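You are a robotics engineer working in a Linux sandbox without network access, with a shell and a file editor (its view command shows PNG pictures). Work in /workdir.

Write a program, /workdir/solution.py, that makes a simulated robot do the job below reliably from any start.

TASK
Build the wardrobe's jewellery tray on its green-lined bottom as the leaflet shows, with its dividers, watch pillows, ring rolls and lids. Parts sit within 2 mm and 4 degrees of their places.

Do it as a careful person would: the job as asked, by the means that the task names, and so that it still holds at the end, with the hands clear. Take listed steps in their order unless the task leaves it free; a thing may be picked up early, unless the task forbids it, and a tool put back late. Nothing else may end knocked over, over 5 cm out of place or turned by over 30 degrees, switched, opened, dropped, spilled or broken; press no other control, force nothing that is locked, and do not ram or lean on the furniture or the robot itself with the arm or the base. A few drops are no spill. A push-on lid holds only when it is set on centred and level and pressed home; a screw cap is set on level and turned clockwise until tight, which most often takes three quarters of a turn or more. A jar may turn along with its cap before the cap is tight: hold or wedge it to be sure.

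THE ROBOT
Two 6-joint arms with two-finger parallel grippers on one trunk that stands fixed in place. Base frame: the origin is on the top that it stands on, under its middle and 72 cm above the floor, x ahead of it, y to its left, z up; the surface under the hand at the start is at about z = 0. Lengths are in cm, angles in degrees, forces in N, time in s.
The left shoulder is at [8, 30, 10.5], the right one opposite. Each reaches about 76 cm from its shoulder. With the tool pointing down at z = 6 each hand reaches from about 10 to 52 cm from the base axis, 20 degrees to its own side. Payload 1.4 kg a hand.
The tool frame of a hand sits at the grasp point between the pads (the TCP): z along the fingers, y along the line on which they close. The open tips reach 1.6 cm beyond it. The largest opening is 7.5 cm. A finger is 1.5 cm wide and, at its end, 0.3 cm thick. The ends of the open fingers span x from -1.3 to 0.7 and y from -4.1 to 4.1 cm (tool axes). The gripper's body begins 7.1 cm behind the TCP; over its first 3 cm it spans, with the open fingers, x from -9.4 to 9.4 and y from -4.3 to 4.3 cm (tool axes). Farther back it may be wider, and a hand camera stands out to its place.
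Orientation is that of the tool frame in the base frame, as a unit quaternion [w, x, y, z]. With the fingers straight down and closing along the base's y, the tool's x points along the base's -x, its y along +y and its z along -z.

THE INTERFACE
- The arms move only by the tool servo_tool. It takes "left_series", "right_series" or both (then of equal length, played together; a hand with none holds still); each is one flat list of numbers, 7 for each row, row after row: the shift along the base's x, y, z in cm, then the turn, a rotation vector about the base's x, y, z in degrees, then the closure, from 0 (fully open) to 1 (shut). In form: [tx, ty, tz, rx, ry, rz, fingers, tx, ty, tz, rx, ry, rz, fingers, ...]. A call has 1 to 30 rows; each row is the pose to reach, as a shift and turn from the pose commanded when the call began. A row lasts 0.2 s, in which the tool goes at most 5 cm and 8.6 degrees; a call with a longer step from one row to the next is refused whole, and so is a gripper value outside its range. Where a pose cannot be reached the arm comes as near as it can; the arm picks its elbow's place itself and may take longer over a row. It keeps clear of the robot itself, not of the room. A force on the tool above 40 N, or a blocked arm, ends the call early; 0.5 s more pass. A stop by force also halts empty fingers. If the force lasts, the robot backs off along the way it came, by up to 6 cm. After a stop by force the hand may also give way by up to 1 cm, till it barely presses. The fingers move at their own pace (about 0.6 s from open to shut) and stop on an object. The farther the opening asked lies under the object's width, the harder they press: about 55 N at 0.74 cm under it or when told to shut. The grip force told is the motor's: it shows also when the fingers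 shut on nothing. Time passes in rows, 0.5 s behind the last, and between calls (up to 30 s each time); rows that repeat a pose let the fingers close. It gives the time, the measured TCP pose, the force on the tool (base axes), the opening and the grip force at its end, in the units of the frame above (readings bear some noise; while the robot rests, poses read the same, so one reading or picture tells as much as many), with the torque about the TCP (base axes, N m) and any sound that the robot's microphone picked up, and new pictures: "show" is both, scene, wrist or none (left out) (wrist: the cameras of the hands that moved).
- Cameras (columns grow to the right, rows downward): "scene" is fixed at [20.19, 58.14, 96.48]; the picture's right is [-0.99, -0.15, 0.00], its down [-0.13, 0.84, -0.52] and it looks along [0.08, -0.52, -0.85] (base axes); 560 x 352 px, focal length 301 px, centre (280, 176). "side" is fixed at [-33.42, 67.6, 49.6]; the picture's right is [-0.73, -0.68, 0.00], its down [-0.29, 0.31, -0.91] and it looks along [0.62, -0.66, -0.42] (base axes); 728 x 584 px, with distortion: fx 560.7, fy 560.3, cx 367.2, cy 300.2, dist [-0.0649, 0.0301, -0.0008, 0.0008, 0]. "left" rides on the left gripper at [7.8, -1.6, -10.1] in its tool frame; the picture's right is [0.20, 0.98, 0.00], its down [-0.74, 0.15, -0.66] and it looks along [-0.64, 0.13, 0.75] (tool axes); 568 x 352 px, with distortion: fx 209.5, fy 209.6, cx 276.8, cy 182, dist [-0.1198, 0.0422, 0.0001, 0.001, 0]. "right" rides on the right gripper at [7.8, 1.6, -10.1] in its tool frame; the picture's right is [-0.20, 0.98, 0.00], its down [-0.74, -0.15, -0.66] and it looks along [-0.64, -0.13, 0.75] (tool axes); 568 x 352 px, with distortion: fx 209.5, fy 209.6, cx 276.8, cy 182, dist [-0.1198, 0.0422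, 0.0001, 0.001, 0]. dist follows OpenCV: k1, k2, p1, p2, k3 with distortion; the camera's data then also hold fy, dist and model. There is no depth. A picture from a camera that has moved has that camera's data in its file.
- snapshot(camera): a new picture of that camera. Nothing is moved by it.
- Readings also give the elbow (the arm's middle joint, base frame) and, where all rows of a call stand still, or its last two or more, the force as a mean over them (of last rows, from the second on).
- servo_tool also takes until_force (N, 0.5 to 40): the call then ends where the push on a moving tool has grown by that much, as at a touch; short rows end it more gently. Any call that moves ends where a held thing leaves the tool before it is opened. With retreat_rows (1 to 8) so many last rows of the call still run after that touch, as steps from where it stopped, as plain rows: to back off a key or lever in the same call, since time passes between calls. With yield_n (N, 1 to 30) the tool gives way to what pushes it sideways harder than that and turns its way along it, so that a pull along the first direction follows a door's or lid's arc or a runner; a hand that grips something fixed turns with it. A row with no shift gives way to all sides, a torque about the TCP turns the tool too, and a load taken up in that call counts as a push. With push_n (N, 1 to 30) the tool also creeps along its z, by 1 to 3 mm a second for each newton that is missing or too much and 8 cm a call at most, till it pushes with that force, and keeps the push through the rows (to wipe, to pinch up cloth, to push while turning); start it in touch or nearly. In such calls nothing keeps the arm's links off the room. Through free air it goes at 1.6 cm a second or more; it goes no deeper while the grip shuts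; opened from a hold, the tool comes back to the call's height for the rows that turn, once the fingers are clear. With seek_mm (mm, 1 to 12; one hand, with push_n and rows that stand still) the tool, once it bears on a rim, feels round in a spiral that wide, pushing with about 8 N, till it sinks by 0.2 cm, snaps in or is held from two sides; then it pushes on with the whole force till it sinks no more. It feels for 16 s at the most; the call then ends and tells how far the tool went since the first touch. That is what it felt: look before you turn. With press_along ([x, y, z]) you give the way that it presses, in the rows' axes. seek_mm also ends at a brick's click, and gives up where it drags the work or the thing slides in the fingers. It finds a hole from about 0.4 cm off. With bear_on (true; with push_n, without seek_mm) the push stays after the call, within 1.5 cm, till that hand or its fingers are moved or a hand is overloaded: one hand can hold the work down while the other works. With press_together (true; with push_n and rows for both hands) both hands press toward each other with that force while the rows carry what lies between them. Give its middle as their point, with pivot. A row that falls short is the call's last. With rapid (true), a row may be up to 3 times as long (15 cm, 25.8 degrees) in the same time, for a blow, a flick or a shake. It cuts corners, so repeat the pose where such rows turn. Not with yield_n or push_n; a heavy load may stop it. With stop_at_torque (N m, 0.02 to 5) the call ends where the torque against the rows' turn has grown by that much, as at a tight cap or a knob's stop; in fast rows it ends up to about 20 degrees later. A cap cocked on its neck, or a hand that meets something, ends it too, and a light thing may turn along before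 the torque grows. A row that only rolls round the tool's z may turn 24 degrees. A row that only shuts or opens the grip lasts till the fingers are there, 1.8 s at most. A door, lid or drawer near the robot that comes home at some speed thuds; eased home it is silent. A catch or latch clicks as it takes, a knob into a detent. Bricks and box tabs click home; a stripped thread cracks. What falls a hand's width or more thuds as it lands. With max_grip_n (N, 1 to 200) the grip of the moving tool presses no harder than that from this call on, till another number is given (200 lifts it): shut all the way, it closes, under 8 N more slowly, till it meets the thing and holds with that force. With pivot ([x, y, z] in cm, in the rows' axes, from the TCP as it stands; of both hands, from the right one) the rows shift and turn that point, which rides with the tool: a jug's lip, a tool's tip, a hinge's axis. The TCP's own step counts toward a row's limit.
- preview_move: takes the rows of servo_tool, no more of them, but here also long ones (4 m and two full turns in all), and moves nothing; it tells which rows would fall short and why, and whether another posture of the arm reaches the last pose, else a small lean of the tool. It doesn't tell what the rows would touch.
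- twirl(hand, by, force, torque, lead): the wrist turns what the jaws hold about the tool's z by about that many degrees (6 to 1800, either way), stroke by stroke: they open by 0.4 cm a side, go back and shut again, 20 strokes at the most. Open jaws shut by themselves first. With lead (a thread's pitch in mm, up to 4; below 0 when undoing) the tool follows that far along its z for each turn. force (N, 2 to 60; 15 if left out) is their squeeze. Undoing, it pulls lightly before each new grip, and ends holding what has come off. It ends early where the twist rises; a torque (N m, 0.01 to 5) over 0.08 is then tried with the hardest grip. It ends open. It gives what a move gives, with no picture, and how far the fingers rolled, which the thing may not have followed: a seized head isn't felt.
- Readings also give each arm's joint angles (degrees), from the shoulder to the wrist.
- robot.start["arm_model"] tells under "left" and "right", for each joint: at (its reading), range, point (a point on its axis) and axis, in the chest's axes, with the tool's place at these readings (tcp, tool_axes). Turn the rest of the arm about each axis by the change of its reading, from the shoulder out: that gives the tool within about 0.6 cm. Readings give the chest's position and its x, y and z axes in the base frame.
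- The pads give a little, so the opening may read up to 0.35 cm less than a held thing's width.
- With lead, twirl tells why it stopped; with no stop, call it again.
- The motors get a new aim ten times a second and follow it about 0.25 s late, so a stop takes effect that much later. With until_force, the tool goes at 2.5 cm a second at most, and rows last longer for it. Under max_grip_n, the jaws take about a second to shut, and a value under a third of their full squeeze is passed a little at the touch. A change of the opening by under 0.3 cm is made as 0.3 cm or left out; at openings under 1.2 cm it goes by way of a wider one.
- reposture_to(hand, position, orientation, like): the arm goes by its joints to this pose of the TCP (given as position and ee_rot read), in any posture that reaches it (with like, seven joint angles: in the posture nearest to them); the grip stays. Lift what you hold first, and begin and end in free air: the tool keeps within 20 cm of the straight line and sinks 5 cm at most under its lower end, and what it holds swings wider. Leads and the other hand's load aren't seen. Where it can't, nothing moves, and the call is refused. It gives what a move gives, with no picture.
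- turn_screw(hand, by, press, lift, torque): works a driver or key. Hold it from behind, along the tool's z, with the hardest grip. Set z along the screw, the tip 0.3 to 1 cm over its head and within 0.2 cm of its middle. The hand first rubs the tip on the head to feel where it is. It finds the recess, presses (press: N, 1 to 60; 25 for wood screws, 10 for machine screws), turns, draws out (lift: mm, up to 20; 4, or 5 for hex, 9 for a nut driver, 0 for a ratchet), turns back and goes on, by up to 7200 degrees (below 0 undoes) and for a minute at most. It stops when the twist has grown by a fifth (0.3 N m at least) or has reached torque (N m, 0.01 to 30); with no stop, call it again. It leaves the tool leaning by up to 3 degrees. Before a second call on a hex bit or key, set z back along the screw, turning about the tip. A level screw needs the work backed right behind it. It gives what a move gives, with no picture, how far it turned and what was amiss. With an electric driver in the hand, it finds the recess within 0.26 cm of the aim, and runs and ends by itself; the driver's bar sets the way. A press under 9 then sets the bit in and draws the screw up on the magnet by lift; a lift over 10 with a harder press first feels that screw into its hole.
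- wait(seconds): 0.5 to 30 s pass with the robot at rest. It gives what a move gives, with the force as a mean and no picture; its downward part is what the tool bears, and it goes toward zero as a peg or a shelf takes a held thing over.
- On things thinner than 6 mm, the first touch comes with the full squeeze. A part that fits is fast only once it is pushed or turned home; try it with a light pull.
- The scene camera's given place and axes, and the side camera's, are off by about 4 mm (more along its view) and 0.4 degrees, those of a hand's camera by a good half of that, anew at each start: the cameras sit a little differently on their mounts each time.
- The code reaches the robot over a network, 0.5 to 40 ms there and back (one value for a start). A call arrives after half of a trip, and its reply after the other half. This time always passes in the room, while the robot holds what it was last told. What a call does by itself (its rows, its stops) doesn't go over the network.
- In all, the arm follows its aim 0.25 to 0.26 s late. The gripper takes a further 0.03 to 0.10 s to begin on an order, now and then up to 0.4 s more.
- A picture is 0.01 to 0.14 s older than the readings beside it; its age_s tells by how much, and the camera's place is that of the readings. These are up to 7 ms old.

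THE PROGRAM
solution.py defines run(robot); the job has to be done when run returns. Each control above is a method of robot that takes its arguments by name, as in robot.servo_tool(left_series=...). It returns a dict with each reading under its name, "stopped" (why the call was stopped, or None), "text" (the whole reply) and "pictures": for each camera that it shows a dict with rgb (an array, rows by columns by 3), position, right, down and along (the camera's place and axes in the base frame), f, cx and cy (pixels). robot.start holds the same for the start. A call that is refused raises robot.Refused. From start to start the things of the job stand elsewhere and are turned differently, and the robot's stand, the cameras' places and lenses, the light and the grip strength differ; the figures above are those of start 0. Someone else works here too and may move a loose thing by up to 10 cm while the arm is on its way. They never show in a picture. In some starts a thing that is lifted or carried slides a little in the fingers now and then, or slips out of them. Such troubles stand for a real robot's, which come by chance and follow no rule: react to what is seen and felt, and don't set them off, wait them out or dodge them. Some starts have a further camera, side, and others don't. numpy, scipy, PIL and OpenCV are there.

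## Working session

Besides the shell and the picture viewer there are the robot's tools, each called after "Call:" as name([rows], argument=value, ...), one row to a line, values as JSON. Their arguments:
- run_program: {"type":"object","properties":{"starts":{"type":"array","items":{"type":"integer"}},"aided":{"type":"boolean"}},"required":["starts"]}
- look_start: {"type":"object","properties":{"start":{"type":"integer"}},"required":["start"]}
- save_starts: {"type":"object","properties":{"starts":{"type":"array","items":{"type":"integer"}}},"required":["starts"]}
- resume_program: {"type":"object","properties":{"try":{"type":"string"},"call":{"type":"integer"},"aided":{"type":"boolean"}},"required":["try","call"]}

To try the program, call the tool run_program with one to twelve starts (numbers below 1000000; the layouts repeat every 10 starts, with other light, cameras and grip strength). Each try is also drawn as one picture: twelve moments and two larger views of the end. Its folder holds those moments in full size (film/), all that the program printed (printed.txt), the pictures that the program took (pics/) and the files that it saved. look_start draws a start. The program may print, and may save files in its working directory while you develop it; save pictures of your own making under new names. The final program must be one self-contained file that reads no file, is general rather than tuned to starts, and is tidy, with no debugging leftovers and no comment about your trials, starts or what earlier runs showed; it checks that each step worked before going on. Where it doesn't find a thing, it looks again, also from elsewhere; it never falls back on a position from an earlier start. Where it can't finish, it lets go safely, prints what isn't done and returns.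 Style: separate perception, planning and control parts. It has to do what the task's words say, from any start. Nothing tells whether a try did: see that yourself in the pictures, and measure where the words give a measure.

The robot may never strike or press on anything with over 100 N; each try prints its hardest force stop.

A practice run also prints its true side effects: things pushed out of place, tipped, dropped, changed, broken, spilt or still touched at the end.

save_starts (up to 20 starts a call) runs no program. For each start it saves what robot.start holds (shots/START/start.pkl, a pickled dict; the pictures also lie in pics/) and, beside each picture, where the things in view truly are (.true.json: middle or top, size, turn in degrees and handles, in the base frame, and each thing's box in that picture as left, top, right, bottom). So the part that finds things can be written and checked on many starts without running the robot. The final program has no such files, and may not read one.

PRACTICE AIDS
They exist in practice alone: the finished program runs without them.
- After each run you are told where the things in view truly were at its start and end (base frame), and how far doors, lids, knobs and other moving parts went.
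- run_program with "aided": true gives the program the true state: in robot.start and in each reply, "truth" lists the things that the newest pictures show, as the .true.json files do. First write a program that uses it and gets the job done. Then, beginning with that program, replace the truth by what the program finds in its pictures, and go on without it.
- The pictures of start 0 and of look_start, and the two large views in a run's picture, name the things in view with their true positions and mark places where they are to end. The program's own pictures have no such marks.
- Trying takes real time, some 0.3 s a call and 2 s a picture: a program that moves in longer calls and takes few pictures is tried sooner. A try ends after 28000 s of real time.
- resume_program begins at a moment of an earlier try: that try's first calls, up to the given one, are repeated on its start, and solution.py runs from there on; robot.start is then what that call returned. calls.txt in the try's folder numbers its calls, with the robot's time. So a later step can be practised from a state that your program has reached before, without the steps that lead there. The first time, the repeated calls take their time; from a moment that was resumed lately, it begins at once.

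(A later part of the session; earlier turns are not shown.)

```bash
cd /workdir; cat src/35_tracker.py
```

```text
# ======================================================================================
# Perception: tracking the things, the hands and the cameras in one Kalman filter
# ======================================================================================

class Frame:
    """A pose that is estimated relative to its parent's."""

    def __init__(self, tracker, value, spread, parent=None):
        self.value, self.parent = value, parent
        self.slot = tracker.enrol(self, spread)

    def moved(self, value, step):
        return nudge(value, step)

    @property
    def pose(self):
        return self.parent.pose @ self.value if self.parent else self.value

    def jacobian(self, size):
        """The frame's twist about the base origin for a change of each state."""
        J = self.parent.jacobian(size) if self.parent else np.zeros((6, size))
        axes = self.parent.pose[:3, :3] if self.parent else np.eye(3)
        J[:, self.slot] += screws(axes, self.pose[:3, 3])
        return J


class Body(Frame):
    """A thing in the room."""

    def __init__(self, tracker, kind):
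        super().__init__(tracker, np.eye(4), np.zeros(6))
        self.kind, self.shape = kind, SHAPES[kind]
        self.known, self.place = False, None
        self.evidence = np.zeros(4)     # for each way round that a board may be

    @property
    def middle(self):
        return apply(self.pose, self.shape.middle)

    @property
    def is_held(self):
        return isinstance(self.parent, Hand)


class Hand(Frame):
    """Where a tool truly is: the motors' readings, corrected by errors that are estimated."""
    BASE, OFFSET, SAG, PLAY = slice(0, 6), slice(6, 12), slice(12, 15), slice(15, 21)
    PLAY_SPREAD = np.array([.13, .07, .07, .08, .1, .12])

    def __init__(self, tracker, start, side):
        spread = np.r_[1, 1, .4, .8, .8, .8, [2] * 6, [.6] * 3, self.PLAY_SPREAD]
        super().__init__(tracker, np.zeros(len(spread)), spread)
        self.side, self.chain = side, Chain(start, side)
        self.joints = self.chain.inverse(read_pose(start, side))
        self.opening = start[side + '_gripper_width']

    def moved(self, value, step):
        return value + step

    def levers(self, q):
        """How far the hand's weight is out from each pitch joint, in arm lengths."""
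        links = self.chain.links(q * (0, 1, 1, 1, 1, 1))
        weight = links[5][..., X, 3] + 3 * links[5][..., X, Z]
        return np.stack([weight - link[..., X, 3] for link in links[1:4]], -1) / 30

    def bend(self, q):
        """How far the joints lie from their readings, but for their play."""
        return self.value[self.OFFSET] + (self.value[self.SAG] * self.levers(q)) @ np.eye(6)[1:4]

    def stand(self):
        """How the whole arm is displaced."""
        return nudge(pose(self.chain.base), self.value[self.BASE]) @ pose(-self.chain.base)

    def true_joints(self):
        return self.joints + self.bend(self.joints) + self.value[self.PLAY]

    @property
    def pose(self):
        return self.stand() @ self.chain.forward(self.true_joints())

    def readings_for(self, poses):
        """The joint readings at which the tool truly has these poses."""
        q = self.chain.inverse(inv(self.stand()) @ poses)
        return q - self.bend(q - self.value[self.OFFSET])

    def pose_at(self, q):
        """The true tool pose at joint readings."""
        return self.stand() @ self.chain.forward(q + self.bend(q))

    def balls_at(self, q):
        return apply(self.stand(), self.chain.balls(q + self.bend(q)))

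    def jacobian(self, size):
        links = self.stand() @ np.array(self.chain.links(self.true_joints())[:6])
        axes = links[range(6), :3, (Z, Y, Y, Y, X, Z)] * np.array([-1, 1, 1, 1, -1, -1])[:, None]
        joints = np.c_[np.radians(np.cross(links[:, :3, 3], axes)), axes].T
        J = np.zeros((6, size))
        J[:, self.slot] = np.c_[screws(np.eye(3), links[0, :3, 3]), joints,
                                joints[:, 1:4] * self.levers(self.joints), joints]
        return J


class Support(namedtuple('Support', 'expected share expected_along share_along')):
    """How many edge points of a body a view should show and the share that it does; and the
    same for those points that tell where it is along its length."""

    @property
    def poor(self):
        return self.share < .35 or self.expected_along > 8 and self.share_along < .2

    @property
    def good(self):
        return self.share > .7 and (self.expected_along < 8 or self.share_along > .45)


def support_of(edges, index, axis):
    worth = edges.worth * (edges.owner == index)
    along = worth * ((edges.slopes @ axis) ** 2 > .3 * (edges.slopes ** 2).sum(1))
    return Support(*[v for w in (worth, along) for v in (w.sum(), w @ edges.met / (w.sum() + 1e-9))])


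def best_shift(scores, start, basis, rng):
    """The mix of the basis' columns, each with a unit prior, that moves edge points from
    their start offsets onto the best scores. Narrows down a cloud of random mixes."""
    rows, middle = np.arange(len(scores))[:, None], scores.shape[1] // 2
    cloud = 1.4 * rng.normal(size=(basis.shape[1], 1500))
    sizes = norm(basis, axis=0) / np.sqrt(len(scores)) + 1e-6
    for blur in np.geomspace(max(1, .3 * norm(sizes)), .8, 4):
        width = int(6 * blur)
        bell = np.exp(-.5 * (np.arange(-width, width + 1) / (2 * blur)) ** 2)
        smooth = ndimage.grey_dilation(np.log(scores + 1e-3), structure=np.log(bell)[None])
        where = np.rint(middle + 2 * (start[:, None] + basis @ cloud)).astype(int)
        merit = np.exp(smooth)[rows, np.clip(where, 0, 2 * middle)].sum(0) \
            / np.sqrt(len(scores)) - .15 * (cloud ** 2).sum(0)
        elite = cloud[:, np.argsort(-merit)[:30]]
        spread = np.minimum(.6, .7 * blur / sizes)[:, None]
        cloud = np.c_[elite, np.tile(elite, 20) + spread * rng.normal(size=(len(elite), 600))]
    return elite[:, 0]


class Tracker:
    """Fits the models of all things to the edges in each new picture."""

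    def __init__(self, start):
        self.covariance, self.frames = np.zeros((0, 0)), []
        self.stock = [Body(self, kind) for kind in SHAPES for _ in range(1 + (kind in PLACES))]
        self.hands = {side: Hand(self, start, side) for side in SIDES}
        self.cameras, self.lenses, self.whites = {}, {}, {}
        for name, picture in start['pictures'].items():
            if name in SIDES:
                mount = inv(read_pose(start, name)) @ camera_pose(picture)
                self.cameras[name] = Frame(self, mount, [.2] * 3 + [.25] * 3, self.hands[name])
                lens = self.lenses[name] = View(picture, [])
                lens.pose = np.eye(4)
                lens.hide(alone(gripper_shape(name, FULL_OPENING), inv(mount)))
            else:
                self.cameras[name] = Frame(self, camera_pose(picture), [.5] * 3 + [.35] * 3)

    @property
    def size(self):
        return len(self.covariance)

    @property
    def bodies(self):
        """The things whose places are known."""
        return [body for body in self.stock if body.known and getattr(body.parent, 'known', True)]

    @property
    def resting(self):
        return [body for body in self.bodies if not body.is_held]

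    def all(self, kind):
        return [body for body in self.bodies if body.kind == kind]

    @property
    def tray(self):
        return next(body for body in self.stock if body.kind == BOTTOM)

    def held_by(self, side):
        return next((body for body in self.bodies if body.parent is self.hands[side]), None)

    def lost(self, *kinds):
        return [body for body in self.stock if body.kind in kinds and not body.known]

    def enrol(self, frame, spread):
        slot = slice(self.size, self.size + len(spread))
        self.frames.append(frame)
        self.covariance = np.pad(self.covariance, (0, len(spread)))
        self.loosen(slot, spread)
        return slot

    def loosen(self, slot, spread):
        """Adds doubt to some states."""
        self.covariance[slot, slot] += np.diag(np.square(spread, dtype=float))

    def forget(self, slot, spread):
        """Drops all that was known of some states."""
        self.covariance[slot, :] = self.covariance[:, slot] = 0
        self.loosen(slot, spread)

    def put(self, body, value, spread, parent=None):
        """Starts anew from a guess at a body's pose."""
        body.value, body.parent, body.known, body.evidence = value, parent, True, np.zeros(4)
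        self.forget(body.slot, spread)

    def lose(self, body):
        """Takes a body as gone from where it was."""
        body.value, body.parent, body.place, body.known = body.pose, None, None, False

    def attach(self, body, parent, spread):
        """Lets a body move with another frame from now on, or with none."""
        old, T = body.jacobian(self.size), body.pose
        body.parent, body.value = parent, inv(parent.pose) @ T if parent else T
        carried = body.jacobian(self.size)
        own = carried[:, body.slot].copy()
        carried[:, body.slot] = 0
        change = np.eye(self.size)
        change[body.slot] = np.linalg.solve(own, old - carried)
        self.covariance = change @ self.covariance @ change.T
        self.loosen(body.slot, spread)

    def unsettle(self, body, amount):
        """Adds the doubt that a thing has moved: where it rests, or along the pads that hold it."""
        if body.is_held:
            swing = np.r_[np.radians(np.cross((0, 1, 0), body.value[:3, 3])), 0, 1, 0]
            ways = np.c_[np.eye(6)[:, (X, Z)], 6 * swing]
            self.covariance[body.slot, body.slot] += amount ** 2 * ways @ ways.T
        else:
            level = (1, 1, 1, 5, 5, 5) if body.parent else (1, 1, .05, .7, .7, 6)
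            self.loosen(body.slot, amount * np.array(level))

    def follow(self, reply, loaded=False):
        """Takes in the readings after a move."""
        self.assume({side: (hand.chain.inverse(read_pose(reply, side)), reply[side + '_gripper_width'])
                     for side, hand in self.hands.items()}, loaded)

    def stance(self):
        return {side: (hand.joints, hand.opening) for side, hand in self.hands.items()}

    def assume(self, stance, loaded=False):
        """Sets the joints and openings of both hands; each move adds doubt."""
        for side, hand in self.hands.items():
            travel = np.abs(stance[side][0] - hand.joints).max()
            hand.joints, hand.opening = stance[side]
            if travel > .1:
                offset, play = (slice(hand.slot.start + part.start, hand.slot.start + part.stop)
                                for part in (hand.OFFSET, hand.PLAY))
                self.loosen(offset, np.full(6, .012 * np.sqrt(travel)))
                self.forget(play, hand.PLAY_SPREAD * (2.5 if loaded else 1))
                hand.value[hand.PLAY] = 0

    def relative_rows(self, body, other, points, directions):
        """How points of a body move along directions against another frame, for each state."""
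        J = body.jacobian(self.size) - (other.jacobian(self.size) if other else 0)
        return np.c_[directions, np.radians(np.cross(points, directions))] @ J

    def constrain(self, body, other, points, axis, level, spread):
        """Takes in that points of a body lie at a level on an axis of another frame."""
        frame = other.pose if other else np.eye(4)
        points = apply(body.pose, points)
        J = self.relative_rows(body, other, points, np.tile(frame[:3, axis], (len(points), 1)))
        error = apply(inv(frame), points)[:, axis] - level
        gain = self.covariance @ J.T @ inv(J @ self.covariance @ J.T + spread ** 2 * np.eye(len(J)))
        self.set_state(self.state(), -gain @ error)
        self.covariance -= gain @ J @ self.covariance

    def state(self):
        return [frame.value for frame in self.frames]

    def set_state(self, state, step):
        for frame, value in zip(self.frames, state):
            frame.value = frame.moved(value, step[frame.slot])

    def scene(self, camera, bodies):
        """Some bodies, then the robot as it stands."""
        things, balls = [(body.shape, body.pose) for body in bodies], []
        for side, hand in self.hands.items():
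            things.append((gripper_shape(side, hand.opening), hand.pose))
            arm = np.c_[hand.balls_at(hand.joints), BALL_RADII]
            balls.append(arm[LINK_BALLS[:, 0] < 3] if side == camera else arm)
        return Scene(things, np.vstack(balls + [MAST_BALLS]))

    def view(self, camera, picture):
        view = View(picture, self.whites.setdefault(camera, []))
        view.camera, view.pose, view.stance = camera, self.cameras[camera].pose, self.stance()
        self.mask(view)
        return view

    def mask(self, view):
        """Marks what the robot and its loads hide in a view."""
        view.robot = self.scene(view.camera, [body for body in self.bodies if body.is_held])
        view.hide(view.robot)

    def linearise(self, view):
        """The edges to expect in a view, and how each state would move them, in pixels."""
        camera = self.cameras[view.camera]
        view.pose = camera.pose
        edges = expected_edges(view, self.scene(view.camera, self.bodies), len(self.bodies))
        if edges is None:
            return None, None
        edges.slopes, J = view.slopes(edges), np.zeros((len(edges.uv), self.size))
        for index, body in enumerate(self.bodies):
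            if (own := edges.owner == index).any():
                J[own] = self.relative_rows(body, camera, edges.point[own], edges.slopes[own])
        return edges, J

    def search(self, view):
        """A first step for a view: the camera and then each doubtful body is tried in many
        poses, and takes the one that meets the most edges."""
        step, rng = np.zeros(self.size), np.random.default_rng(0)
        edges, J = self.linearise(view)
        if edges is None:
            return step
        doubt = np.sqrt(np.maximum(((J @ self.covariance) * J).sum(1), 0))
        reach = int(np.clip(3 * np.percentile(doubt, 98), 3, 40))
        scores = edge_scores(view, edges, reach)[0].astype(np.float32)
        camera = self.cameras[view.camera]
        frames = [camera.parent] * bool(camera.parent) + [camera]
        groups = [(np.r_[tuple(f.slot for f in frames)], edges.worth > .5)]
        groups += [(np.r_[body.slot], (edges.worth > .5) & (edges.owner == index))
                   for index, body in enumerate(self.bodies)]
        for states, rows in groups:
            values, vectors = np.linalg.eigh(self.covariance[np.ix_(states, states)])
            root = vectors * np.sqrt(np.maximum(values, 0))
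            if rows.sum() < 6:
                continue
            u, sizes, v = np.linalg.svd(J[rows][:, states] @ root, full_matrices=False)
            if norm(sizes) / np.sqrt(rows.sum()) > 1:
                best = best_shift(scores[rows], J[rows] @ step, (u * sizes)[:, :6], rng)
                step[states] += root @ v[:6].T @ best
        return step

    def observe(self, view):
        """Fits everything to a view. Tells for each body how many edge points should show
        and what share of them does."""
        for body in self.bodies:
            self.loosen(body.slot, [.004] * 3 + [.02] * 3)
        state, prior, step = self.state(), self.covariance, self.search(view)
        support = {body: Support(0, 0, 0, 0) for body in self.bodies}
        for reach in (4, 2.5, 2):
            self.set_state(state, step)
            edges, J = self.linearise(view)
            if edges is None:
                self.set_state(state, 0 * step)
                return support
            scores, exact = edge_scores(view, edges, reach)
            best = np.arange(len(J)), (scores * np.exp(-.8 * (exact / reach) ** 2)).argmax(1)
            trust, target = scores[best], exact[best] + J @ step
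            believed = np.array([reach > 2 or s.share > .35 for s in support.values()])[edges.owner]
            weight = trust * edges.worth * believed / (1 if view.camera in SIDES else 6)
            for tolerance in np.geomspace(.7 * reach, .7, 4):
                weighted = J.T * (weight / (1 + ((J @ step - target) / tolerance) ** 2) ** 2)
                gain = np.linalg.solve(np.eye(self.size) + prior @ (weighted @ J), prior)
                step = gain @ (weighted @ target)
            edges.met = np.minimum(1, 2 * trust) * np.exp(-.5 * (J @ step - target) ** 2)
            support = {body: support_of(edges, index, body.pose[:3, X])
                       for index, body in enumerate(self.bodies)}
        self.set_state(state, step)
        self.covariance = (gain + gain.T) / 2
        for body, seen in support.items():
            if body.parent is None and body.kind != BOTTOM and seen.expected > 5:
                self.loosen(body.slot, max(0, .75 - seen.share) * np.array([.6, .6, 0, 0, 0, 3]))
        view.pose, view.edges = self.cameras[view.camera].pose, edges
        return support

    def refit(self, view, body, amounts):
        """Fits everything to a view, granting that one body has moved by ever greater amounts
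        for as long as it fits badly. Keeps the least amount that fits about as well as any."""
        state, prior, fits = self.state(), self.covariance, []
        for amount in amounts:
            self.set_state(state, np.zeros(self.size))
            self.covariance = prior.copy()
            self.unsettle(body, amount)
            support = self.observe(view)
            fits.append((support[body].share - .08 * len(fits), self.state(), self.covariance, support))
            if support[body].good:
                break
        _, state, self.covariance, support = max(fits, key=lambda fit: fit[0])
        self.set_state(state, np.zeros(self.size))
        view.pose = self.cameras[view.camera].pose
        return support

    def review(self, views):
        """Fits everything to earlier views, those that show the most first."""
        now = self.stance()

        def worth(view):
            self.assume(view.stance)
            edges = self.linearise(view)[0]
            return view.camera not in SIDES, 0 if edges is None else edges.worth.sum()

        kept = self.covariance.copy()
        order = sorted(views, key=worth, reverse=True)
        self.covariance = kept
        for view in order:
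            self.assume(view.stance)
            self.observe(view)
            self.mask(view)
        self.assume(now)
```

```bash
cd /workdir; cat src/40_finder.py
```

```text
# ======================================================================================
# Perception: finding things anywhere on the table
# ======================================================================================

CELL = .5
CELLS = np.dstack(np.mgrid[-20:90:CELL, -95:95:CELL])

# What each material may be taken for, as pine is for cream where the light falls on it.
LOOKS = np.eye(UNKNOWN + 1, dtype=np.float32)
LOOKS[[BRASS, CREAM], PINE] = LOOKS[PINE, BRASS] = 1

# The leaflet's dark pictures, then the blank paper between them: x, z and width of each.
LEAFLET_PRINT = ((-15.5, 17, 5), (-10.3, 3.6, 7), (10, 3.2, 9))
LEAFLET_BLANK = ((0, 3.2, 7), (18, 3.2, 4), (-18.3, 3.2, 3), (15.3, 10, 8))


def cell_values(chart, points):
    index = np.rint((points[..., :2] - CELLS[0, 0]) / CELL).astype(int)
    return chart[tuple(np.moveaxis(np.clip(index, 0, np.array(chart.shape) - 1), -1, 0))]


def blend(views, images, z):
    """Sums an image of each view over the cells at a height; close, steep views count most."""
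    points, total = np.dstack([CELLS, np.full(CELLS.shape[:2], z)]), 0
    for view, image in zip(views, images):
        rays = view.pose[:3, 3] - points
        weight = view.shows(points) * view.focal[0] * rays[..., Z] / (rays ** 2).sum(2)
        total = total + np.maximum(weight, 0)[..., None] * sample(image, view.project(points)[0])
    return total


def find_table(views):
    """The cells within the table's outline, and those where its cool, bare top shows."""
    images = [np.dstack([view.materials[..., TABLE] * (view.warmth < .06),
                         1 - view.materials[..., UNKNOWN]]) for view in views]
    cool, seen = cv2.split(blend(views, images, 0))
    bare = ndimage.binary_opening(cool > .6 * seen + .1, iterations=3)
    bare = ndimage.binary_propagation(bare & (np.abs(CELLS - (25, 0)) < (30, 45)).all(2), mask=bare)
    corners = cv2.boxPoints(cv2.minAreaRect(np.argwhere(bare)[:, ::-1].astype(np.int32)))
    outline = cv2.fillConvexPoly(np.zeros(bare.shape, np.uint8), corners.astype(np.int32), 1)
    return outline > 0, bare


def find_leaflet(views, table):
    """The pose in which the leaflet's print best matches the views, or None."""
    images = []
    for view in views:
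        seen = 1 - view.materials[..., UNKNOWN]
        dark = view.materials[..., WALNUT:CREAM].sum(2)
        images.append(np.dstack([view.materials[..., GREEN], dark,
                                 (seen - dark) * (view.warmth > .05), seen]))
    poses, score = None, 1
    for colour, (x, z, width) in zip((0, 1, 1, 2, 2, 2, 2), LEAFLET_PRINT + LEAFLET_BLANK):
        total = blend(views, images, z)
        odds = (total[..., colour] + .1) / (total[..., 3] + .5)
        patch = grid(x + width * np.linspace(-.45, .45, 6), z * .837 - 11.75 + np.arange(-1, 2), [z])
        if poses is None:
            anchors = CELLS[::2, ::2][(odds > .3)[::2, ::2]]
            turns = turn(Z, np.arange(0, 360, 4)) @ pose(-patch.mean(0) * (1, 1, 0))
            poses = np.array([shift(*anchor) @ turns for anchor in anchors]).reshape(-1, 4, 4)
            score = 1. * cell_values(table, poses[:, :3, 3])
        score *= cell_values(odds, apply_each(poses, patch)).mean(1) ** .3
        poses, score = poses[score > .3], score[score > .3]
    return poses[score.argmax()] if len(poses) else None


@cache
def probes(kind, count=200):
    """Rows of point, normal times area, and material, spread evenly over a thing's faces."""
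    shape, rows = SHAPES[kind], []
    faces = shape.size.prod() / shape.size
    for axis, sign in itertools.product(range(3), (-1, 1)):
        number = int(count / 2 * (.85 * faces[axis] / faces.sum() + .05))
        shares = np.full((number, 3), .5)
        shares[:, np.arange(3) != axis] = \
            np.c_[np.arange(number) / number + .5 / number, np.arange(number) * .618034 + .3] % 1
        normal = sign * np.eye(3)[axis]
        eye = shape.middle + 3e3 * normal
        rays = shape.low + shares * shape.size - eye
        depth, thing, material, _ = cast(eye, rays, alone(shape, np.eye(4)))
        rows.append(np.c_[eye + depth[:, None] * rays,
                          np.tile(faces[axis] / number * normal, (number, 1)), material][thing == 0])
    return np.random.default_rng(0).permutation(np.vstack(rows))


class Witness:
    """What one view shows that the known things do not account for; the view's pose may be off
    by some slack, in pixels."""
    STRIDE = 2

    def __init__(self, view, table, bodies, slack):
        self.view, self.eye, uv = view, view.pose[:3, 3], view.pixels(self.STRIDE)
        self.width, self.rays = uv.shape[1], view.rays(uv).astype(np.float32)
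        odds = sample(view.materials, uv)
        seen = odds @ LOOKS
        seen[..., CREAM] += (1 - odds.sum(2)) * (sample(view.warmth[..., None], uv)[..., 0] > .12)
        nearby = ndimage.maximum_filter(seen, (1 + slack, 1 + slack, 1))
        self.seen, self.nearby = (np.float16(a).reshape(len(self.rays), -1) for a in (seen, nearby))
        self.depth = self.eye[Z] / np.maximum(-self.rays[:, Z], .01)
        on_table = cell_values(table, self.eye + self.depth[:, None] * self.rays)
        self.expected = np.where(on_table, TABLE, UNKNOWN)
        self.depth[~view.clear[tuple(uv.reshape(-1, 2).astype(int).T[::-1])]] = 0
        self.owner = np.full(len(self.rays), None)
        self.include(bodies)

    def include(self, bodies):
        """Takes further things as known. Then reckons for each pixel what speaks for each material
        being there, what speaks against it, and whether the pixel can tell."""
        for body in bodies:
            depth, _, material, _ = cast(self.eye, self.rays, alone(body.shape, body.pose))
            front = (material >= 0) & (depth < self.depth)
            self.depth[front], self.expected[front] = depth[front], material[front]
            self.owner[front] = body
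        explained = np.take_along_axis(self.seen, self.expected[:, None], 1)
        pro = (.7 * self.seen + .3 * self.nearby) * (1 - .7 * explained)
        contra = (1 - self.nearby) * (.3 + 2.7 * explained)
        tells = (self.expected[:, None] != np.arange(UNKNOWN + 1)) \
            & (self.expected[:, None] != UNKNOWN)
        self.gains = np.stack([pro * tells, contra * tells, tells], -1).astype(np.float16)

    def gain(self, points, materials):
        """The gains at points, less where the view is coarse and none where they are hidden."""
        uv, depth = self.view.project(points)
        u, v = np.moveaxis((np.clip(uv, 0, self.view.size - 2) / self.STRIDE + .25).astype(int), -1, 0)
        pixel = v * self.width + u
        shows = self.view.inside(uv, 2) & (depth > 2) & (depth < self.depth[pixel] + .5)
        sharpness = np.minimum(1, self.view.focal[0] / np.maximum(depth, 2) / 6)
        return self.gains[pixel, materials] * (shows * sharpness)[..., None]

    def agreement(self, body):
        """The area of a known thing that has its colour in the view, and all its area there."""
        own = self.owner == body
        area = (self.depth[own] * self.STRIDE / self.view.focal[0]) ** 2
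        return np.array([area @ self.nearby[own, self.expected[own]], area.sum()])


class Search:
    """Seeks the pose in which one more thing of a kind explains the most of some views."""

    def __init__(self, kind, witnesses, rng):
        self.kind, self.shape, self.witnesses, self.rng = kind, SHAPES[kind], witnesses, rng

    def gains(self, poses, which=slice(None)):
        """For each pose the areas in all views that speak for it, against it, and that can tell."""
        rows, total = probes(self.kind)[which].astype(np.float32), np.zeros((len(poses), 3))
        points = apply_each(poses.astype(np.float32), rows[:, :3])
        middles = apply_each(poses, self.shape.middle[None])[:, 0]
        for witness in self.witnesses:
            uv, depth = witness.view.project(middles)
            near = np.flatnonzero(witness.view.inside(uv, -60) & (depth > 2))
            rays = witness.eye - middles[near]
            rays = (rays[:, None] @ poses[near, :3, :3])[:, 0] / norm(rays, axis=1)[:, None]
            area = np.maximum(rays @ rows[:, 3:6].T, 0) * np.where(rows[:, 6] == BRASS, 6, 1)
            total[near] += (area[:, None] @ witness.gain(points[near], rows[:, 6].astype(int)))[:, 0]
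        return total

    def scatter(self, rest, table, count=3000):
        """Poses like a given one, slid and turned to where the thing's colour is unexplained."""
        core = self.shape.solids[{BOTTOM: 1, LID: -1}.get(self.kind, 0)]
        cells = CELLS[::2, ::2][table[::2, ::2]]
        points = np.c_[cells, np.full(len(cells), apply(rest, core.cloud)[:, Z].mean())]
        pro, contra, _ = sum(witness.gain(points, core.material) for witness in self.witnesses).T
        anchors = cells[pro > .5 * contra + .2]
        if not len(anchors):
            return []
        poses = np.tile(rest, (count, 1, 1))
        poses[:, X, 3] += core.high[X] * self.rng.uniform(-.6, .6, count)
        poses = turn(Z, self.rng.uniform(0, 360, count)) @ poses
        poses[:, :2, 3] += self.rng.choice(anchors, count)
        return poses

    def climb(self, poses, spread):
        """Improves the best poses by ever smaller random steps, keeping ever fewer of them."""
        poses = poses[np.argsort(self.gains(poses, slice(40)) @ (-1, .15, 0))[:64]]
        for scale, kept in zip(np.geomspace(1, .08, 10), (48, 32, 16, 12, 8, 6, 4, 3, 2, 1)):
            steps = scale * np.array(spread) * self.rng.normal(size=(len(poses), 9 + 60 // kept, 6))
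            steps[:, 0] = 0
            tried = (poses @ pose(self.shape.middle))[:, None].repeat(steps.shape[1], 1)
            turns = Rotation.from_rotvec(steps[..., 3:].reshape(-1, 3), degrees=True).as_matrix()
            tried[..., :3, :3] = turns.reshape(len(poses), -1, 3, 3) @ tried[..., :3, :3]
            tried[..., :3, 3] += steps[..., :3]
            tried = tried @ pose(-self.shape.middle)
            gain = self.gains(tried.reshape(-1, 4, 4), slice(90 if kept > 10 else None))
            gain = gain.reshape(len(poses), -1, 3) @ (1, -min(1, .25 / scale), 0)
            poses = tried[np.arange(len(poses)), gain.argmax(1)][np.argsort(-gain.max(1))[:kept]]
        pro, contra, most = self.gains(poses)[0]
        if self.kind == LID and self.gains(poses, probes(LID)[:, 6] == BRASS)[0] @ (1, 0, -.25) < 0:
            pro = 0
        return Match(pro - contra, most, poses[0])


# A pose, the area that it explains in all views, and the most that it could.
Match = namedtuple('Match', 'gain most pose')


def rests(kind):
    """The poses in which a thing may rest over the origin."""
    size = SHAPES[kind].size
    on_side = shift(z=size[Y] / 2) @ turn(X, 90) @ shift(z=-size[Z] / 2)
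    if kind in (*BOARDS, ROLL, PILLOW):
        return [np.eye(4), on_side]
    return [shift(z=.2 * (kind == BOTTOM))]


def ways_round(shape):
    """The four half turns, or none, that leave a thing's outline as it is."""
    about = pose(shape.middle)
    return [np.eye(4)] + [about @ turn(axis, 180) @ inv(about) for axis in (Z, X, Y)]


def like_before(body, T):
    """Of the poses that look like T, the one that is upright and heads as the body did."""
    ways = ways_round(body.shape)[:4 if body.kind in (*BOARDS, ROLL, PILLOW) else 2]
    return max((T @ way for way in ways), key=lambda W: 9 * W[Z, Z] + W[:3, X] @ body.value[:3, X])


def mark_evidence(body, T, view, others):
    """How much a view speaks for a board's grooves, notches and holes being where they are in
    pose T: they should look different from the wood beside them."""
    points, normals = apply(T, MARKS[body.kind][:, :3]), MARKS[body.kind][:, 3:] @ T[:3, :3].T
    inward = -np.sign(MARKS[body.kind][:, :1]) * T[:3, X]
    rays = view.pose[:3, 3] - points
    lines = points[:, None] + np.array([-.2, 0, .2, 1.3, 1.7])[:, None] * inward[:, None]
    uv, depth = view.project(lines)
    scene = Scene([(b.shape, b.pose) for b in others] + view.robot.things, view.robot.balls)
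    free = cast(view.pose[:3, 3], -rays, scene)[0] > .98
    facing = np.clip((rays * normals).sum(1) / norm(rays, axis=1) - .2, 0, .5)
    weight = free * view.inside(uv).all(1) * (depth.min(1) > 2) * facing \
        * np.clip(norm(uv[:, 3] - uv[:, 1], axis=1) / 1.3 - 2, 0, 8)
    colours = sample(view.rgb, uv) + 8
    beside = colours[:, 3:].mean(1, keepdims=True)
    contrast = (norm(colours[:, :3] - beside, axis=2) / norm(beside, axis=2)).max(1)
    return weight @ (np.minimum(contrast, .45) - .2)


class Finder:
    """Keeps the tracker's list of things complete and true."""

    LANDMARKS = (BOTTOM, ROLL, PILLOW, LONG_HOLDER, SHORT_HOLDER)
    IN_SLOT, AT_REST, ANYHOW = range(3)

    def __init__(self, tracker):
        self.tracker, self.rng = tracker, np.random.default_rng(0)
        self.table = self.bare_table = None

    def within(self, reach):
        """The table's cells that are no farther than this from an arm's base."""
        return self.table & np.any([norm(CELLS - hand.chain.base[:2], axis=2) < reach
                                    for hand in self.tracker.hands.values()], 0)

    def witnesses(self, views, rough=False):
        return [Witness(view, self.within(72), self.tracker.resting,
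                        14 if rough and view.camera in SIDES else 2) for view in views]

    def overlaps(self, shape, T, how):
        """Whether a shape in a pose would stand in the way of a known thing."""
        core = apply(T, shape.middle + .7 * (shape.skin - shape.middle))
        return core[:, Z].min() < -.4 or any(
            body.shape.distance(apply(inv(body.pose), core)).min() < -.25
            or body.kind in PLACES and shape.distance(apply(inv(T), body.middle)) < .3
            for body in self.tracker.bodies if body.kind in PLACES or how != self.IN_SLOT)

    def starts(self, search, how):
        """Groups of poses from which to seek a thing, and how far to stray from them."""
        kind, length = search.kind, search.shape.size[X]
        if how == self.IN_SLOT:
            poses = [holder.pose @ shift(0, y, SLOT_FLOOR) for y in SLOTS
                     for holder in self.tracker.all(HELD_IN[kind])]
            free = [T for T in poses if not self.overlaps(search.shape, T, how)]
            return [np.array(free)], (.3, .3, 0, 0, 0, 1)
        slide, swing = 1 + length / 20, 3 + 100 / length
        if how == self.AT_REST:
            return [search.scatter(rest, self.within(62)) for rest in rests(kind)], \
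                (slide, slide, 0, 0, 0, swing)
        tumbled = rests(kind) + [shift(z=2) @ turn(X, 160)] * (kind == LID)
        return [search.scatter(shift(z=z) @ rest, self.within(62)) for rest in tumbled
                for z in (1, 3, 5)], (slide, slide, 1, 2 * swing, 2 * swing, swing)

    def locate(self, kind, witnesses, how):
        """The best convincing match for one more thing of a kind, or None."""
        search = Search(kind, witnesses, self.rng)
        least = 2 if how == self.IN_SLOT else .25 * search.shape.size.prod() / search.shape.size.min()
        groups, spread = self.starts(search, how)
        fill = .6 if kind in BOARDS and how != self.IN_SLOT else .4
        matches = [search.climb(poses, spread) for poses in groups if len(poses)]
        self.tried = matches
        matches = [m for m in matches if m.gain > max(least, fill * m.most)
                   and not self.overlaps(search.shape, m.pose, how)]
        return max(matches, key=lambda m: m.gain * (1.1 if is_upright(m.pose) else 1), default=None)

    def find(self, views, kinds, rough=False, tumbled=False):
        """Looks for the lost things of some kinds: boards in their slots first, where they hide
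        each other, and large things before small ones of their colour."""
        witnesses = self.witnesses(views, rough)
        for kind, how in 2 * [(kind, self.IN_SLOT) for kind in kinds[::-1] if kind in BOARDS] \
                + [(kind, self.AT_REST) for kind in kinds]:
            for body in self.tracker.lost(kind):
                match, uneven = self.locate(kind, witnesses, how), .2 if kind == BOTTOM else .03
                body.tried = self.tried
                if tumbled and how == self.AT_REST and kind in PLACES:
                    other = self.locate(kind, witnesses, self.ANYHOW)
                    body.tried = body.tried + self.tried
                    if other and (not match or other.gain > 1.2 * match.gain):
                        match, uneven = other, .6
                if not match:
                    break
                doubt = 1 if rough else .4
                self.tracker.put(body, like_before(body, match.pose), (
                    doubt, doubt, uneven, 5 * uneven, 5 * uneven, doubt * (3 + 50 / body.shape.size[X])))
                for witness in witnesses:
                    witness.include([body])

    def turn_right(self, body, views):
        """Turns a board's model to the way round that its marks have shown so far. Tells whether
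        that is another way than before."""
        ways, others = ways_round(body.shape), [b for b in self.tracker.resting if b is not body]
        body.evidence += [sum(mark_evidence(body, body.pose @ way, view, others) for view in views)
                          for way in ways]
        best = body.evidence[:2 if body.kind == SHORT_WALL or is_upright(body.pose) else 4].argmax()
        body.value, body.evidence = body.value @ ways[best], body.evidence[np.arange(4) ^ best]
        return best > 0

    def glance(self, views):
        """Finds the table and the leaflet on it."""
        self.table, self.bare_table = find_table(views)
        if (T := find_leaflet(views, self.table)) is not None:
            self.tracker.put(next(b for b in self.tracker.stock if b.kind == LEAFLET), T, np.zeros(6))

    def first_look(self, views):
        """Finds some landmarks roughly, sets the cameras right by them, and does so again."""
        for rough in (True, False):
            for body in self.tracker.bodies:
                if body.kind != LEAFLET:
                    self.tracker.lose(body)
            self.glance(views)
            self.find(views, self.LANDMARKS, rough)
            self.tracker.review(views)

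    def drop_absent(self, views):
        """Loses the things whose colours do not show where they should."""
        self.tracker.review(views)
        witnesses = self.witnesses(views)
        for body in self.tracker.resting:
            agreeing, area = sum(witness.agreement(body) for witness in witnesses)
            body.agreement = agreeing, area
            if body.kind != LEAFLET and agreeing < (.5 if body.parent else .8) * area - 2:
                self.tracker.lose(body)

    def take_stock(self, views, tumbled=False):
        """Looks for all things that are lost."""
        lost = [body for body in self.tracker.lost(*BOARDS)]
        self.find(views, self.LANDMARKS + (LID,) + BOARDS, tumbled=tumbled)
        self.tracker.review(views)
        for body in lost:
            if body.known:
                self.turn_right(body, views)
```

```bash
cd /workdir; cat src/50_planner.py src/55_route.py
```

```text
# ======================================================================================
# Planning: clear postures and paths
# ======================================================================================

LIMIT_MARGIN = 2.5      # degrees kept from the joint limits
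CRUISING_HEIGHT = 8     # above all things that may have come to lie on the table unseen


class Planner:
    """Finds postures and paths that are clear, on the tracker's picture of the room."""

    def __init__(self, tracker):
        self.tracker, self.rng = tracker, np.random.default_rng(0)

    def distance(self, points, skip=()):
        """How far points are from the nearest thing that no hand holds."""
        least = np.full(points.shape[:-1], 99.)
        low, high = points.reshape(-1, 3).min(0), points.reshape(-1, 3).max(0)
        for body in self.tracker.resting:
            if body not in skip:
                middle = body.middle
                if norm(middle - middle.clip(low, high)) < norm(body.shape.size) / 2 + 9:
                    least = np.minimum(least, body.shape.distance(apply(inv(body.pose), points)))
        return least

    def balls(self, side, q, opening, load=None):
        """Centres and radii of all that moves with an arm; load is the points of a held part."""
        hand = self.tracker.hands[side]
        points = finger_points(opening) if load is None else np.vstack([finger_points(opening), load])
        return np.concatenate([hand.balls_at(q), apply_each(hand.pose_at(q), points)], -2), \
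            np.r_[BALL_RADII, np.zeros(len(points))]

    def load_of(self, side):
        body = self.tracker.held_by(side)
        return apply(body.value, body.shape.skin) if body else None

    def partner_of(self, side):
        """The balls of the other arm, as it stands."""
        other = self.tracker.hands[other_side(side)]
        return np.c_[self.balls(other.side, other.joints, other.opening, self.load_of(other.side))]

    def gaps(self, side, q, opening, load=None, skip=(), partner=np.zeros((0, 4))):
        """For each posture: how far the arm is from things, how far its fingers and load are,
        how high all that is over the table, and how far it is from the rest of the robot."""
        centres, radii = self.balls(side, q, opening, load)
        stand, hand, arm = (LINK_BALLS[:, 0] < 2).sum(), (LINK_BALLS[:, 0] < 6).sum(), len(BALL_RADII)
        room = self.distance(centres[:, stand:], skip) - radii[stand:]
        own = norm(centres[:, hand:, None] - centres[:, None, :stand], axis=3) \
            - radii[hand:, None] - radii[:stand]
        fixed = np.vstack([MAST_BALLS, partner])
        others = (cdist(centres.reshape(-1, 3), fixed[:, :3]) - fixed[:, 3]).min(1)
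        others = others.reshape(len(q), -1) - radii
        return np.c_[room[:, :arm - stand].min(1), room[:, arm - stand:].min(1),
                     (centres[..., Z] - radii)[:, stand:].min(1),
                     np.minimum(own.min((1, 2)), others.min(1))]

    def present_gaps(self, side, q):
        return self.gaps(side, q, self.tracker.hands[side].opening, self.load_of(side), (),
                         self.partner_of(side))

    def reach(self, side, poses):
        """The joint readings for tool poses, and their margins from the limits."""
        hand = self.tracker.hands[side]
        q = hand.readings_for(np.asarray(poses))
        return q, hand.chain.margin(q)

    def first_reached(self, side, poses):
        """The first of some tool poses that an arm reaches, or else the last."""
        return poses[np.r_[self.reach(side, poses[:-1])[1] > LIMIT_MARGIN, True].argmax()]

    def highest(self, side, T, heights):
        """The tool pose raised by the first of these heights that the arm reaches."""
        return self.first_reached(side, [shift(z=height) @ T for height in (*heights, 0)])

    def ranked(self, side, poses, costs, least=LIMIT_MARGIN + .5):
        """Of candidates with some tool poses each: (cost, index, postures) of those that the arm
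        reaches, the most comfortable first."""
        if not len(poses):
            return []
        q, margin = self.reach(side, poses)
        margin = margin.min(1)
        costs = costs + 8 / np.maximum(margin, 1) + np.abs(q[:, 0, 4] - 90) / 60
        return [(costs[i], i, q[i]) for i in np.argsort(costs) if margin[i] > least]

    def path(self, side, goal):
        """Postures from the present one to the goal: the shortest clear way of many tried."""
        hand = self.tracker.hands[side]
        start, ways = hand.joints, [np.array([hand.joints, goal])]
        for wildness in np.linspace(.1, 1, 260):
            shares = np.sort(self.rng.uniform(-.1, 1.1, self.rng.integers(1, 4)).clip(0, 1))
            stops = start + np.outer(shares, goal - start)
            stops += self.rng.uniform(0, 1) * (RAISED - stops) * (0, 1, 1, 1, 1, 0)
            stops += wildness * self.rng.normal(size=stops.shape) * (12, 10, 12, 12, 6, 35)
            if hand.chain.margin(stops).min() > LIMIT_MARGIN:
                ways.append(np.vstack([start, stops, goal]))
        ends = self.present_gaps(side, ways[0])

        def lack(q, gone):
            """The greatest share by which a way misses the gaps wanted, which grow from its ends."""
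            from_ends = np.minimum(ends[0] + gone / 12, ends[1] + (gone[-1] - gone) / 12) - .2
            wanted = np.minimum((3, 3, CRUISING_HEIGHT, 3), from_ends)
            return ((wanted - self.present_gaps(side, q)) / np.maximum(wanted, .5)).max()

        best, least = None, .7
        for way in sorted(ways, key=lambda w: norm(np.diff(w.T).T * (1, 1, 1, .6, .6, .4), axis=1).sum()):
            q = np.vstack([np.linspace(a, b, 2 + int(np.abs(b - a).max() / 2))[1:]
                           for a, b in zip(way, way[1:])])
            gone = np.cumsum(np.abs(np.diff(np.vstack([start, q]), axis=0)).max(1))[:, None]
            few = slice((len(q) - 1) % 4, None, 4)
            if lack(q[few], gone[few]) < least and (missing := lack(q, gone)) < least:
                best, least = q, missing
            if least <= .05:
                break
        if best is None:
            raise Trouble(f'there is no clear way for the {side} arm')
        return best

    def rest(self, side):
        """A posture in which an arm is out of the other's way."""
        outward = -1 if side == 'left' else 1
        q = np.array([RAISED + (outward * azimuth, 0, 0, 0, 0, 0) for azimuth in (60, 75, 45, 90)])
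        return q[np.argmax(np.minimum(self.gaps(side, q, FULL_OPENING).min(1), 5))]

    def viewpoint(self, side, target, radius, lowest, unlike=()):
        """A posture, with the fingers above a height, from which a hand's camera sees the
        surroundings of a point closely and steeply, and not from where it has before."""
        hand, lens = self.tracker.hands[side], self.tracker.lenses[side]
        azimuth = np.degrees(np.arctan2(*(target - hand.chain.base)[1::-1]))
        q = self.rng.uniform((-45 - azimuth, -45, 40, 55, 30, -112),
                             (45 - azimuth, 50, 135, 84, 150, 112), (5000, 6))
        tools = hand.pose_at(q)
        fine = (tools[:, Z, 3] > lowest) & (hand.chain.margin(q) > LIMIT_MARGIN)
        q, cameras = q[fine], tools[fine] @ self.tracker.cameras[side].value
        points = target + radius * grid(*[np.linspace(-1, 1, 4)] * 2, (0,))
        rays = cameras[:, None, :3, 3] - points
        merit = (lens.shows(apply_each(inv(cameras), points)) * rays[..., Z] ** 2
                 / norm(rays, axis=2) ** 3).mean(1)
        for place in unlike:
            merit *= np.minimum(1, norm(cameras[:, :3, 3] - place, axis=1) / 20)
        q = q[np.argsort(-merit / (1 + np.abs(q - hand.joints).sum(1) / 2000))[:60]]
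        return q[np.argmax(np.minimum(self.present_gaps(side, q).min(1), 4))]


# ======================================================================================
# Planning: how a part gets to its place
# ======================================================================================

# A way to hold a part: the tool's pose in the part's frame, the part's width there, the
# opening on the way in, how far back the tips clear the part, its use and how unwelcome it is.
Grasp = namedtuple('Grasp', 'pose width opening depth use cost')
FIT, STAND, PASS = 'fit', 'stand', 'pass'       # the most that can be done with a part so held

# What to do next with a held part: FIT it in a seat, STAND it at a pose on the table, or PASS
# it at a pose in the air to the other hand, which takes it with a grasp.
Step = namedtuple('Step', 'action pose grasp', defaults=[None])

# Where a board is held to be fitted: so that the hand's camera sees the end that goes in first.
FITTING_OFFSETS = {LONG_WALL: (6.4, 8.5), SHORT_WALL: (1.6, 4), LONG_DIVIDER: (6.2, 8.5),
                   SHORT_DIVIDER: (1.3, 0, 5.6)}

# How far above its place a part first meets the tray, and how far above it is let go.
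ENTRY = {LONG_WALL: 1, SHORT_WALL: 4.5, LONG_DIVIDER: 4.5, SHORT_DIVIDER: 4.5,
         ROLL: 3.6, PILLOW: 4.5, LID: 1.3}
RELEASE = {ROLL: 2.2, PILLOW: 1.9}


def face_grasps(kind, face, width, bite, use, offsets, yaws=(0, 180), leans=(0,)):
    """Grasps whose tips reach so far past a face, which is a pose with its z outward. The
    offsets along the face come with their costs."""
    grasps, hand = [], LINK_BALLS[LINK_BALLS[:, 0] == 6]
    opening = min(width + (2 if kind in RELEASE else 2.4), FULL_OPENING)
    for yaw, (offset, cost), lean, tilt in itertools.product(
            yaws, offsets, leans, (0, -10, 10, -20, 20, -30, 30, -40)):
        T = face @ turn(Z, yaw) @ shift(offset, 0, -bite) @ turn(X, lean) \
            @ shift(z=FINGERTIP * (bite > 1)) @ turn(Y, tilt) @ shift(z=FINGERTIP * (bite <= 1)) \
            @ turn(X, 180)
        if (SHAPES[kind].distance(apply(T, hand[:, 1:4])) > hand[:, 4] + .4).all():
            grasps.append(Grasp(T, width, opening, bite + .9, use,
                                cost + abs(tilt) / 12 + abs(lean) / 3 + .3 * (yaw % 90 > 0)))
    return grasps


@cache
def top_grasps(kind, use):
    """Grasps from above, to fit a part or to stand it elsewhere."""
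    length, width, height = SHAPES[kind].size
    top, leans = shift(z=height), (0,) if use == FIT else (0, -8, 8, -16, 16)
    if kind == LID:
        return face_grasps(kind, top, 1.2, 1.4, use, [(0, 0)], range(0, 360, 30), leans)
    if kind in RELEASE:
        return face_grasps(kind, top, width, 1.7 if kind == ROLL else 1.95, use, [(0, 0)], leans=leans)
    offsets = [(x, .8 * i) for i, x in enumerate(FITTING_OFFSETS[kind])] if use == FIT else \
        [(x, abs(x) / 6) for x in (0, 1.5, -1.5, 6.2, -6.2, 10.5, -10.5) if abs(x) < length / 2 - 2]
    return face_grasps(kind, top, width, 2.05, use, offsets, leans=leans)


@cache
def tumbled_grasps(kind):
    """Grasps on a part that lies on its side or on its top."""
    length, width, height = SHAPES[kind].size
    offsets = [(x, abs(abs(x) - 4.5) / 6) for x in (0, 2, -2, 4.5, -4.5, 8, -8) if abs(x) < length / 2 - 1]
    grasps = face_grasps(kind, turn(X, 180), width, .95 if kind == LID else 2, PASS, offsets)
    for angle in (90, -90) * (kind != LID):
        side = shift(z=height / 2) @ turn(X, angle) @ shift(z=width / 2)
        grasps += face_grasps(kind, side, height, min(width - .12, 1.9), PASS, offsets)
    return grasps


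def squared(grasp):
    """A grasp as it is once the pads have turned the part square to themselves."""
    closing = grasp.pose[:3, Y]
    axis = np.eye(3)[np.abs(closing).argmax()] * np.sign(closing[np.abs(closing).argmax()])
    return grasp._replace(pose=nudge(grasp.pose, np.r_[0, 0, 0, np.degrees(np.cross(closing, axis))]))


def visits(T, grasp):
    """The tool's poses in taking a part from poses T: on it, drawn back, and lifting it."""
    tool = T @ grasp.pose
    return np.stack([tool, tool @ shift(z=-grasp.depth), shift(z=2.2) @ tool], -3)


class Route:
    """Plans how parts of one kind get to some places in the tray."""

    def __init__(self, planner, bare_table, kind, places, least=LIMIT_MARGIN + .5):
        self.planner, self.tracker, self.bare_table = planner, planner.tracker, bare_table
        self.kind, self.shape, self.least = kind, SHAPES[kind], least
        self.seats = [place @ way for place in places
                      for way in [np.eye(4), HALF_TURN][:1 if kind in (LONG_WALL, SHORT_WALL) else 2]]

    def fittings(self, side, grasps):
        """Yields (grasp, seat) for the grasps with which an arm can fill a place, each costed for
        that too, the best first."""
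        heights, done = (RELEASE.get(self.kind, 0), ENTRY[self.kind] + 1.3), set()
        parts = np.array([[self.tracker.tray.pose @ shift(z=h) @ seat for h in heights]
                          for seat in self.seats])
        tools = np.concatenate([parts @ grasp.pose for grasp in grasps])
        costs = np.repeat([grasp.cost for grasp in grasps], len(parts))
        for cost, i, q in self.planner.ranked(side, tools, costs, self.least):
            grasp, seat = divmod(i, len(parts))
            if grasp not in done and (self.planner.gaps(side, q, grasps[grasp].width + .8)
                                      > (.8, -.4 if self.kind in RELEASE else .1, 0, 1)).all():
                done.add(grasp)
                yield grasps[grasp]._replace(cost=cost), self.seats[seat]

    def is_open(self):
        """Whether an arm reaches one of the places."""
        return any(next(self.fittings(side, top_grasps(self.kind, FIT)), None) for side in SIDES)

    @cached_property
    def fitting(self):
        return {side: [grasp for grasp, _ in self.fittings(side, top_grasps(self.kind, FIT))]
                for side in SIDES}

    def picks(self, side, body, T, grasps, room=.3):
        """Yields the grasps, with their costs, by which an arm can take a part from pose T."""
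        grasps = [grasp for grasp in grasps if (T @ grasp.pose)[Z, Z] < -.5]
        tools = np.array([visits(T, grasp) for grasp in grasps])
        for cost, i, q in self.planner.ranked(side, tools, np.array([grasp.cost for grasp in grasps])):
            if (self.planner.gaps(side, q, grasps[i].opening, skip=(body,)) > (.8, room, -.6, 1)).all():
                yield grasps[i]._replace(cost=cost)

    def pick(self, bodies, whim=0):
        """The best (side, part, grasp) to start with, or None. A whim varies the choice."""
        def options(grasps_of, room):
            found = [(grasp.cost + whim * self.planner.rng.random(), side, body, grasp)
                     for body in bodies for side in SIDES for grasp in
                     itertools.islice(self.picks(side, body, body.pose, grasps_of(side, body), room), 5)]
            return [option[1:] for option in sorted(found, key=lambda option: option[0])]

        def any_grasps(_, body):
            grasps = top_grasps(self.kind, STAND) + tumbled_grasps(self.kind)
            in_slot = self.kind in BOARDS and body.pose[Z, 3] > .5
            return [g for g in grasps if not in_slot or abs(g.pose[Z, Y]) < .1 or g.use == PASS]

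        for room in (.3, -.1):
            for option in options(lambda side, _: self.fitting[side], room):
                return option
            for side, body, grasp in options(any_grasps, room):
                if self.next_step(side, body, squared(grasp)):
                    return side, body, grasp
        return None

    def next_step(self, side, body, grasp, passes=2):
        """What brings a part that is held with a grasp nearer to its place, or None."""
        if grasp.use == FIT:
            for _, seat in self.fittings(side, [grasp]):
                return Step(FIT, seat)
        if grasp.use != PASS and (spot := self.spot(side, body, grasp)) is not None:
            return Step(STAND, spot)
        taker = other_side(side)
        for grasps in (self.fitting[taker], top_grasps(self.kind, STAND)) if passes else ():
            for offer, taken in itertools.islice(self.hand_overs(side, body, grasp, grasps), 3):
                if self.next_step(taker, body, taken, passes - 1):
                    return Step(PASS, offer, taken)
        return None

    def free_spots(self, body):
        """Poses on the bare table that are clear of other things, and how clear each is."""
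        x, y, yaw = np.random.default_rng(0).uniform((4, -60, -180), (58, 60, 180), (6000, 3)).T
        spots = turn(Z, yaw)
        spots[:, :2, 3] = np.c_[x, y]
        outline = apply_each(spots, self.shape.skin[self.shape.skin[:, Z] < .01])
        on_table = cell_values(self.bare_table, outline).all(1)
        room = self.planner.distance(outline[on_table] + (0, 0, .4), (body,)).min(1)
        return spots[on_table][room > 1.5], room[room > 1.5]

    def spot(self, side, body, grasp, anywhere=False):
        """Where an arm can stand a part so that it can be taken again to be fitted, or None."""
        spots, room = self.free_spots(body)
        costs = np.full(len(spots), 0. if anywhere else np.inf)
        for taker in SIDES:
            for other in self.fitting[taker][:24]:
                margin = self.planner.reach(taker, shift(z=3) @ spots @ other.pose)[1]
                costs = np.minimum(costs, np.where(margin > 6, other.cost + 12 / margin.clip(1), np.inf))
        spots, costs = spots[np.isfinite(costs)], (costs + 6 / np.minimum(room, 6))[np.isfinite(costs)]
        for _, i, q in self.planner.ranked(side, visits(spots, grasp), costs)[:40]:
            if (self.planner.gaps(side, q, grasp.opening, skip=(body,)) > (1.2, .8, -.6, 1.5)).all() and (
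                    anywhere or any(next(self.picks(taker, body, spots[i], self.fitting[taker], .8), None)
                                    for taker in SIDES)):
                return spots[i]
        return None

    def hand_overs(self, side, body, grasp, grasps):
        """Yields (pose, grasp) for where an arm can offer a part, and how the other can take it."""
        taker, planner = other_side(side), self.planner
        grasps = [g for g in grasps if abs(g.pose[Z, Y]) < .1 and (
            self.kind == LID or abs(g.pose[X, 3] - grasp.pose[X, 3]) > min(5.5, self.shape.size[X] / 4))]
        offers = np.array([flat(x, y, z, yaw) @ turn(X, roll) @ turn(Y, pitch)
                           for x, y, z, yaw, roll, pitch in np.random.default_rng(0).uniform(
                               (18, -14, 11, -180, -100, -20), (40, 14, 24, 180, 100, 20), (3000, 6))])

        def both_ends(T):
            return np.stack([T, T @ shift(z=-5)], -3)

        given = planner.ranked(side, both_ends(offers @ grasp.pose), 0, 8)[:150] if grasps else []
        options = [(cost + more, i, q, k, q2) for cost, i, q in given for more, k, q2 in planner.ranked(
            taker, both_ends(offers[i] @ np.array([g.pose for g in grasps])),
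            np.array([g.cost for g in grasps]), 8)[:8]]
        done = set()
        for _, i, q, k, q2 in sorted(options, key=lambda option: option[0])[:400]:
            giver = np.vstack([np.c_[planner.balls(side, posture, grasp.opening)] for posture in q])
            arm = apply(inv(offers[i]), self.tracker.hands[taker].balls_at(q2[0]))
            if k not in done and (self.shape.distance(arm) - BALL_RADII).min() > .4 \
                    and planner.gaps(taker, q2, grasps[k].opening, None, (body,), giver).min() > 1.5 \
                    and planner.gaps(side, q, grasp.opening, apply(inv(grasp.pose), self.shape.skin),
                                     (body,)).min() > 3:
                done.add(k)
                yield offers[i], grasps[k]


def plan_pull(planner, table, jobs):
    """How to pull the tray by a fitted wall until the places of some (kind, place) are all well
    within reach: (side, wall, grasp, the shift of the tray), or None."""
    tracker, tray = planner.tracker, planner.tracker.tray
    home, parts = tray.value, [body for body in tracker.bodies if tray in (body, body.parent)]
    for step in sorted(grid(np.arange(-16, 9, 1.5), np.arange(-15, 16, 1.5), (0,)), key=norm)[1:]:
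        swept = apply(home, tray.shape.skin) + np.linspace(.2, 1, 5)[:, None, None] * step
        if planner.distance(swept, parts).min() < .8 or not cell_values(table, swept).all():
            continue
        tray.value = pose(step) @ home
        blocked = next((i for i, (kind, place) in enumerate(jobs)
                        if not Route(planner, None, kind, [place], 9).is_open()), None)
        tray.value = home
        if blocked is not None:
            jobs = [jobs[blocked]] + jobs[:blocked] + jobs[blocked + 1:]
            continue
        options = []
        for wall, side in itertools.product(parts, SIDES):
            grasps = top_grasps(wall.kind, STAND) if wall.kind in (LONG_WALL, SHORT_WALL) else []
            grasps = [g._replace(cost=g.cost + norm(np.cross((wall.pose @ g.pose - home)[:3, 3], step)[Z])
                                 / norm(step)) for g in grasps if abs(g.pose[Z, Y]) < .1
                      and planner.reach(side, pose(1.2 * step) @ wall.pose @ g.pose)[1] > 5]
            picks = Route(planner, None, wall.kind, []).picks(side, wall, wall.pose, grasps)
            options += [(side, wall, grasp, step) for grasp in itertools.islice(picks, 1)]
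        if options:
            return min(options, key=lambda option: option[2].cost)
    return None
```

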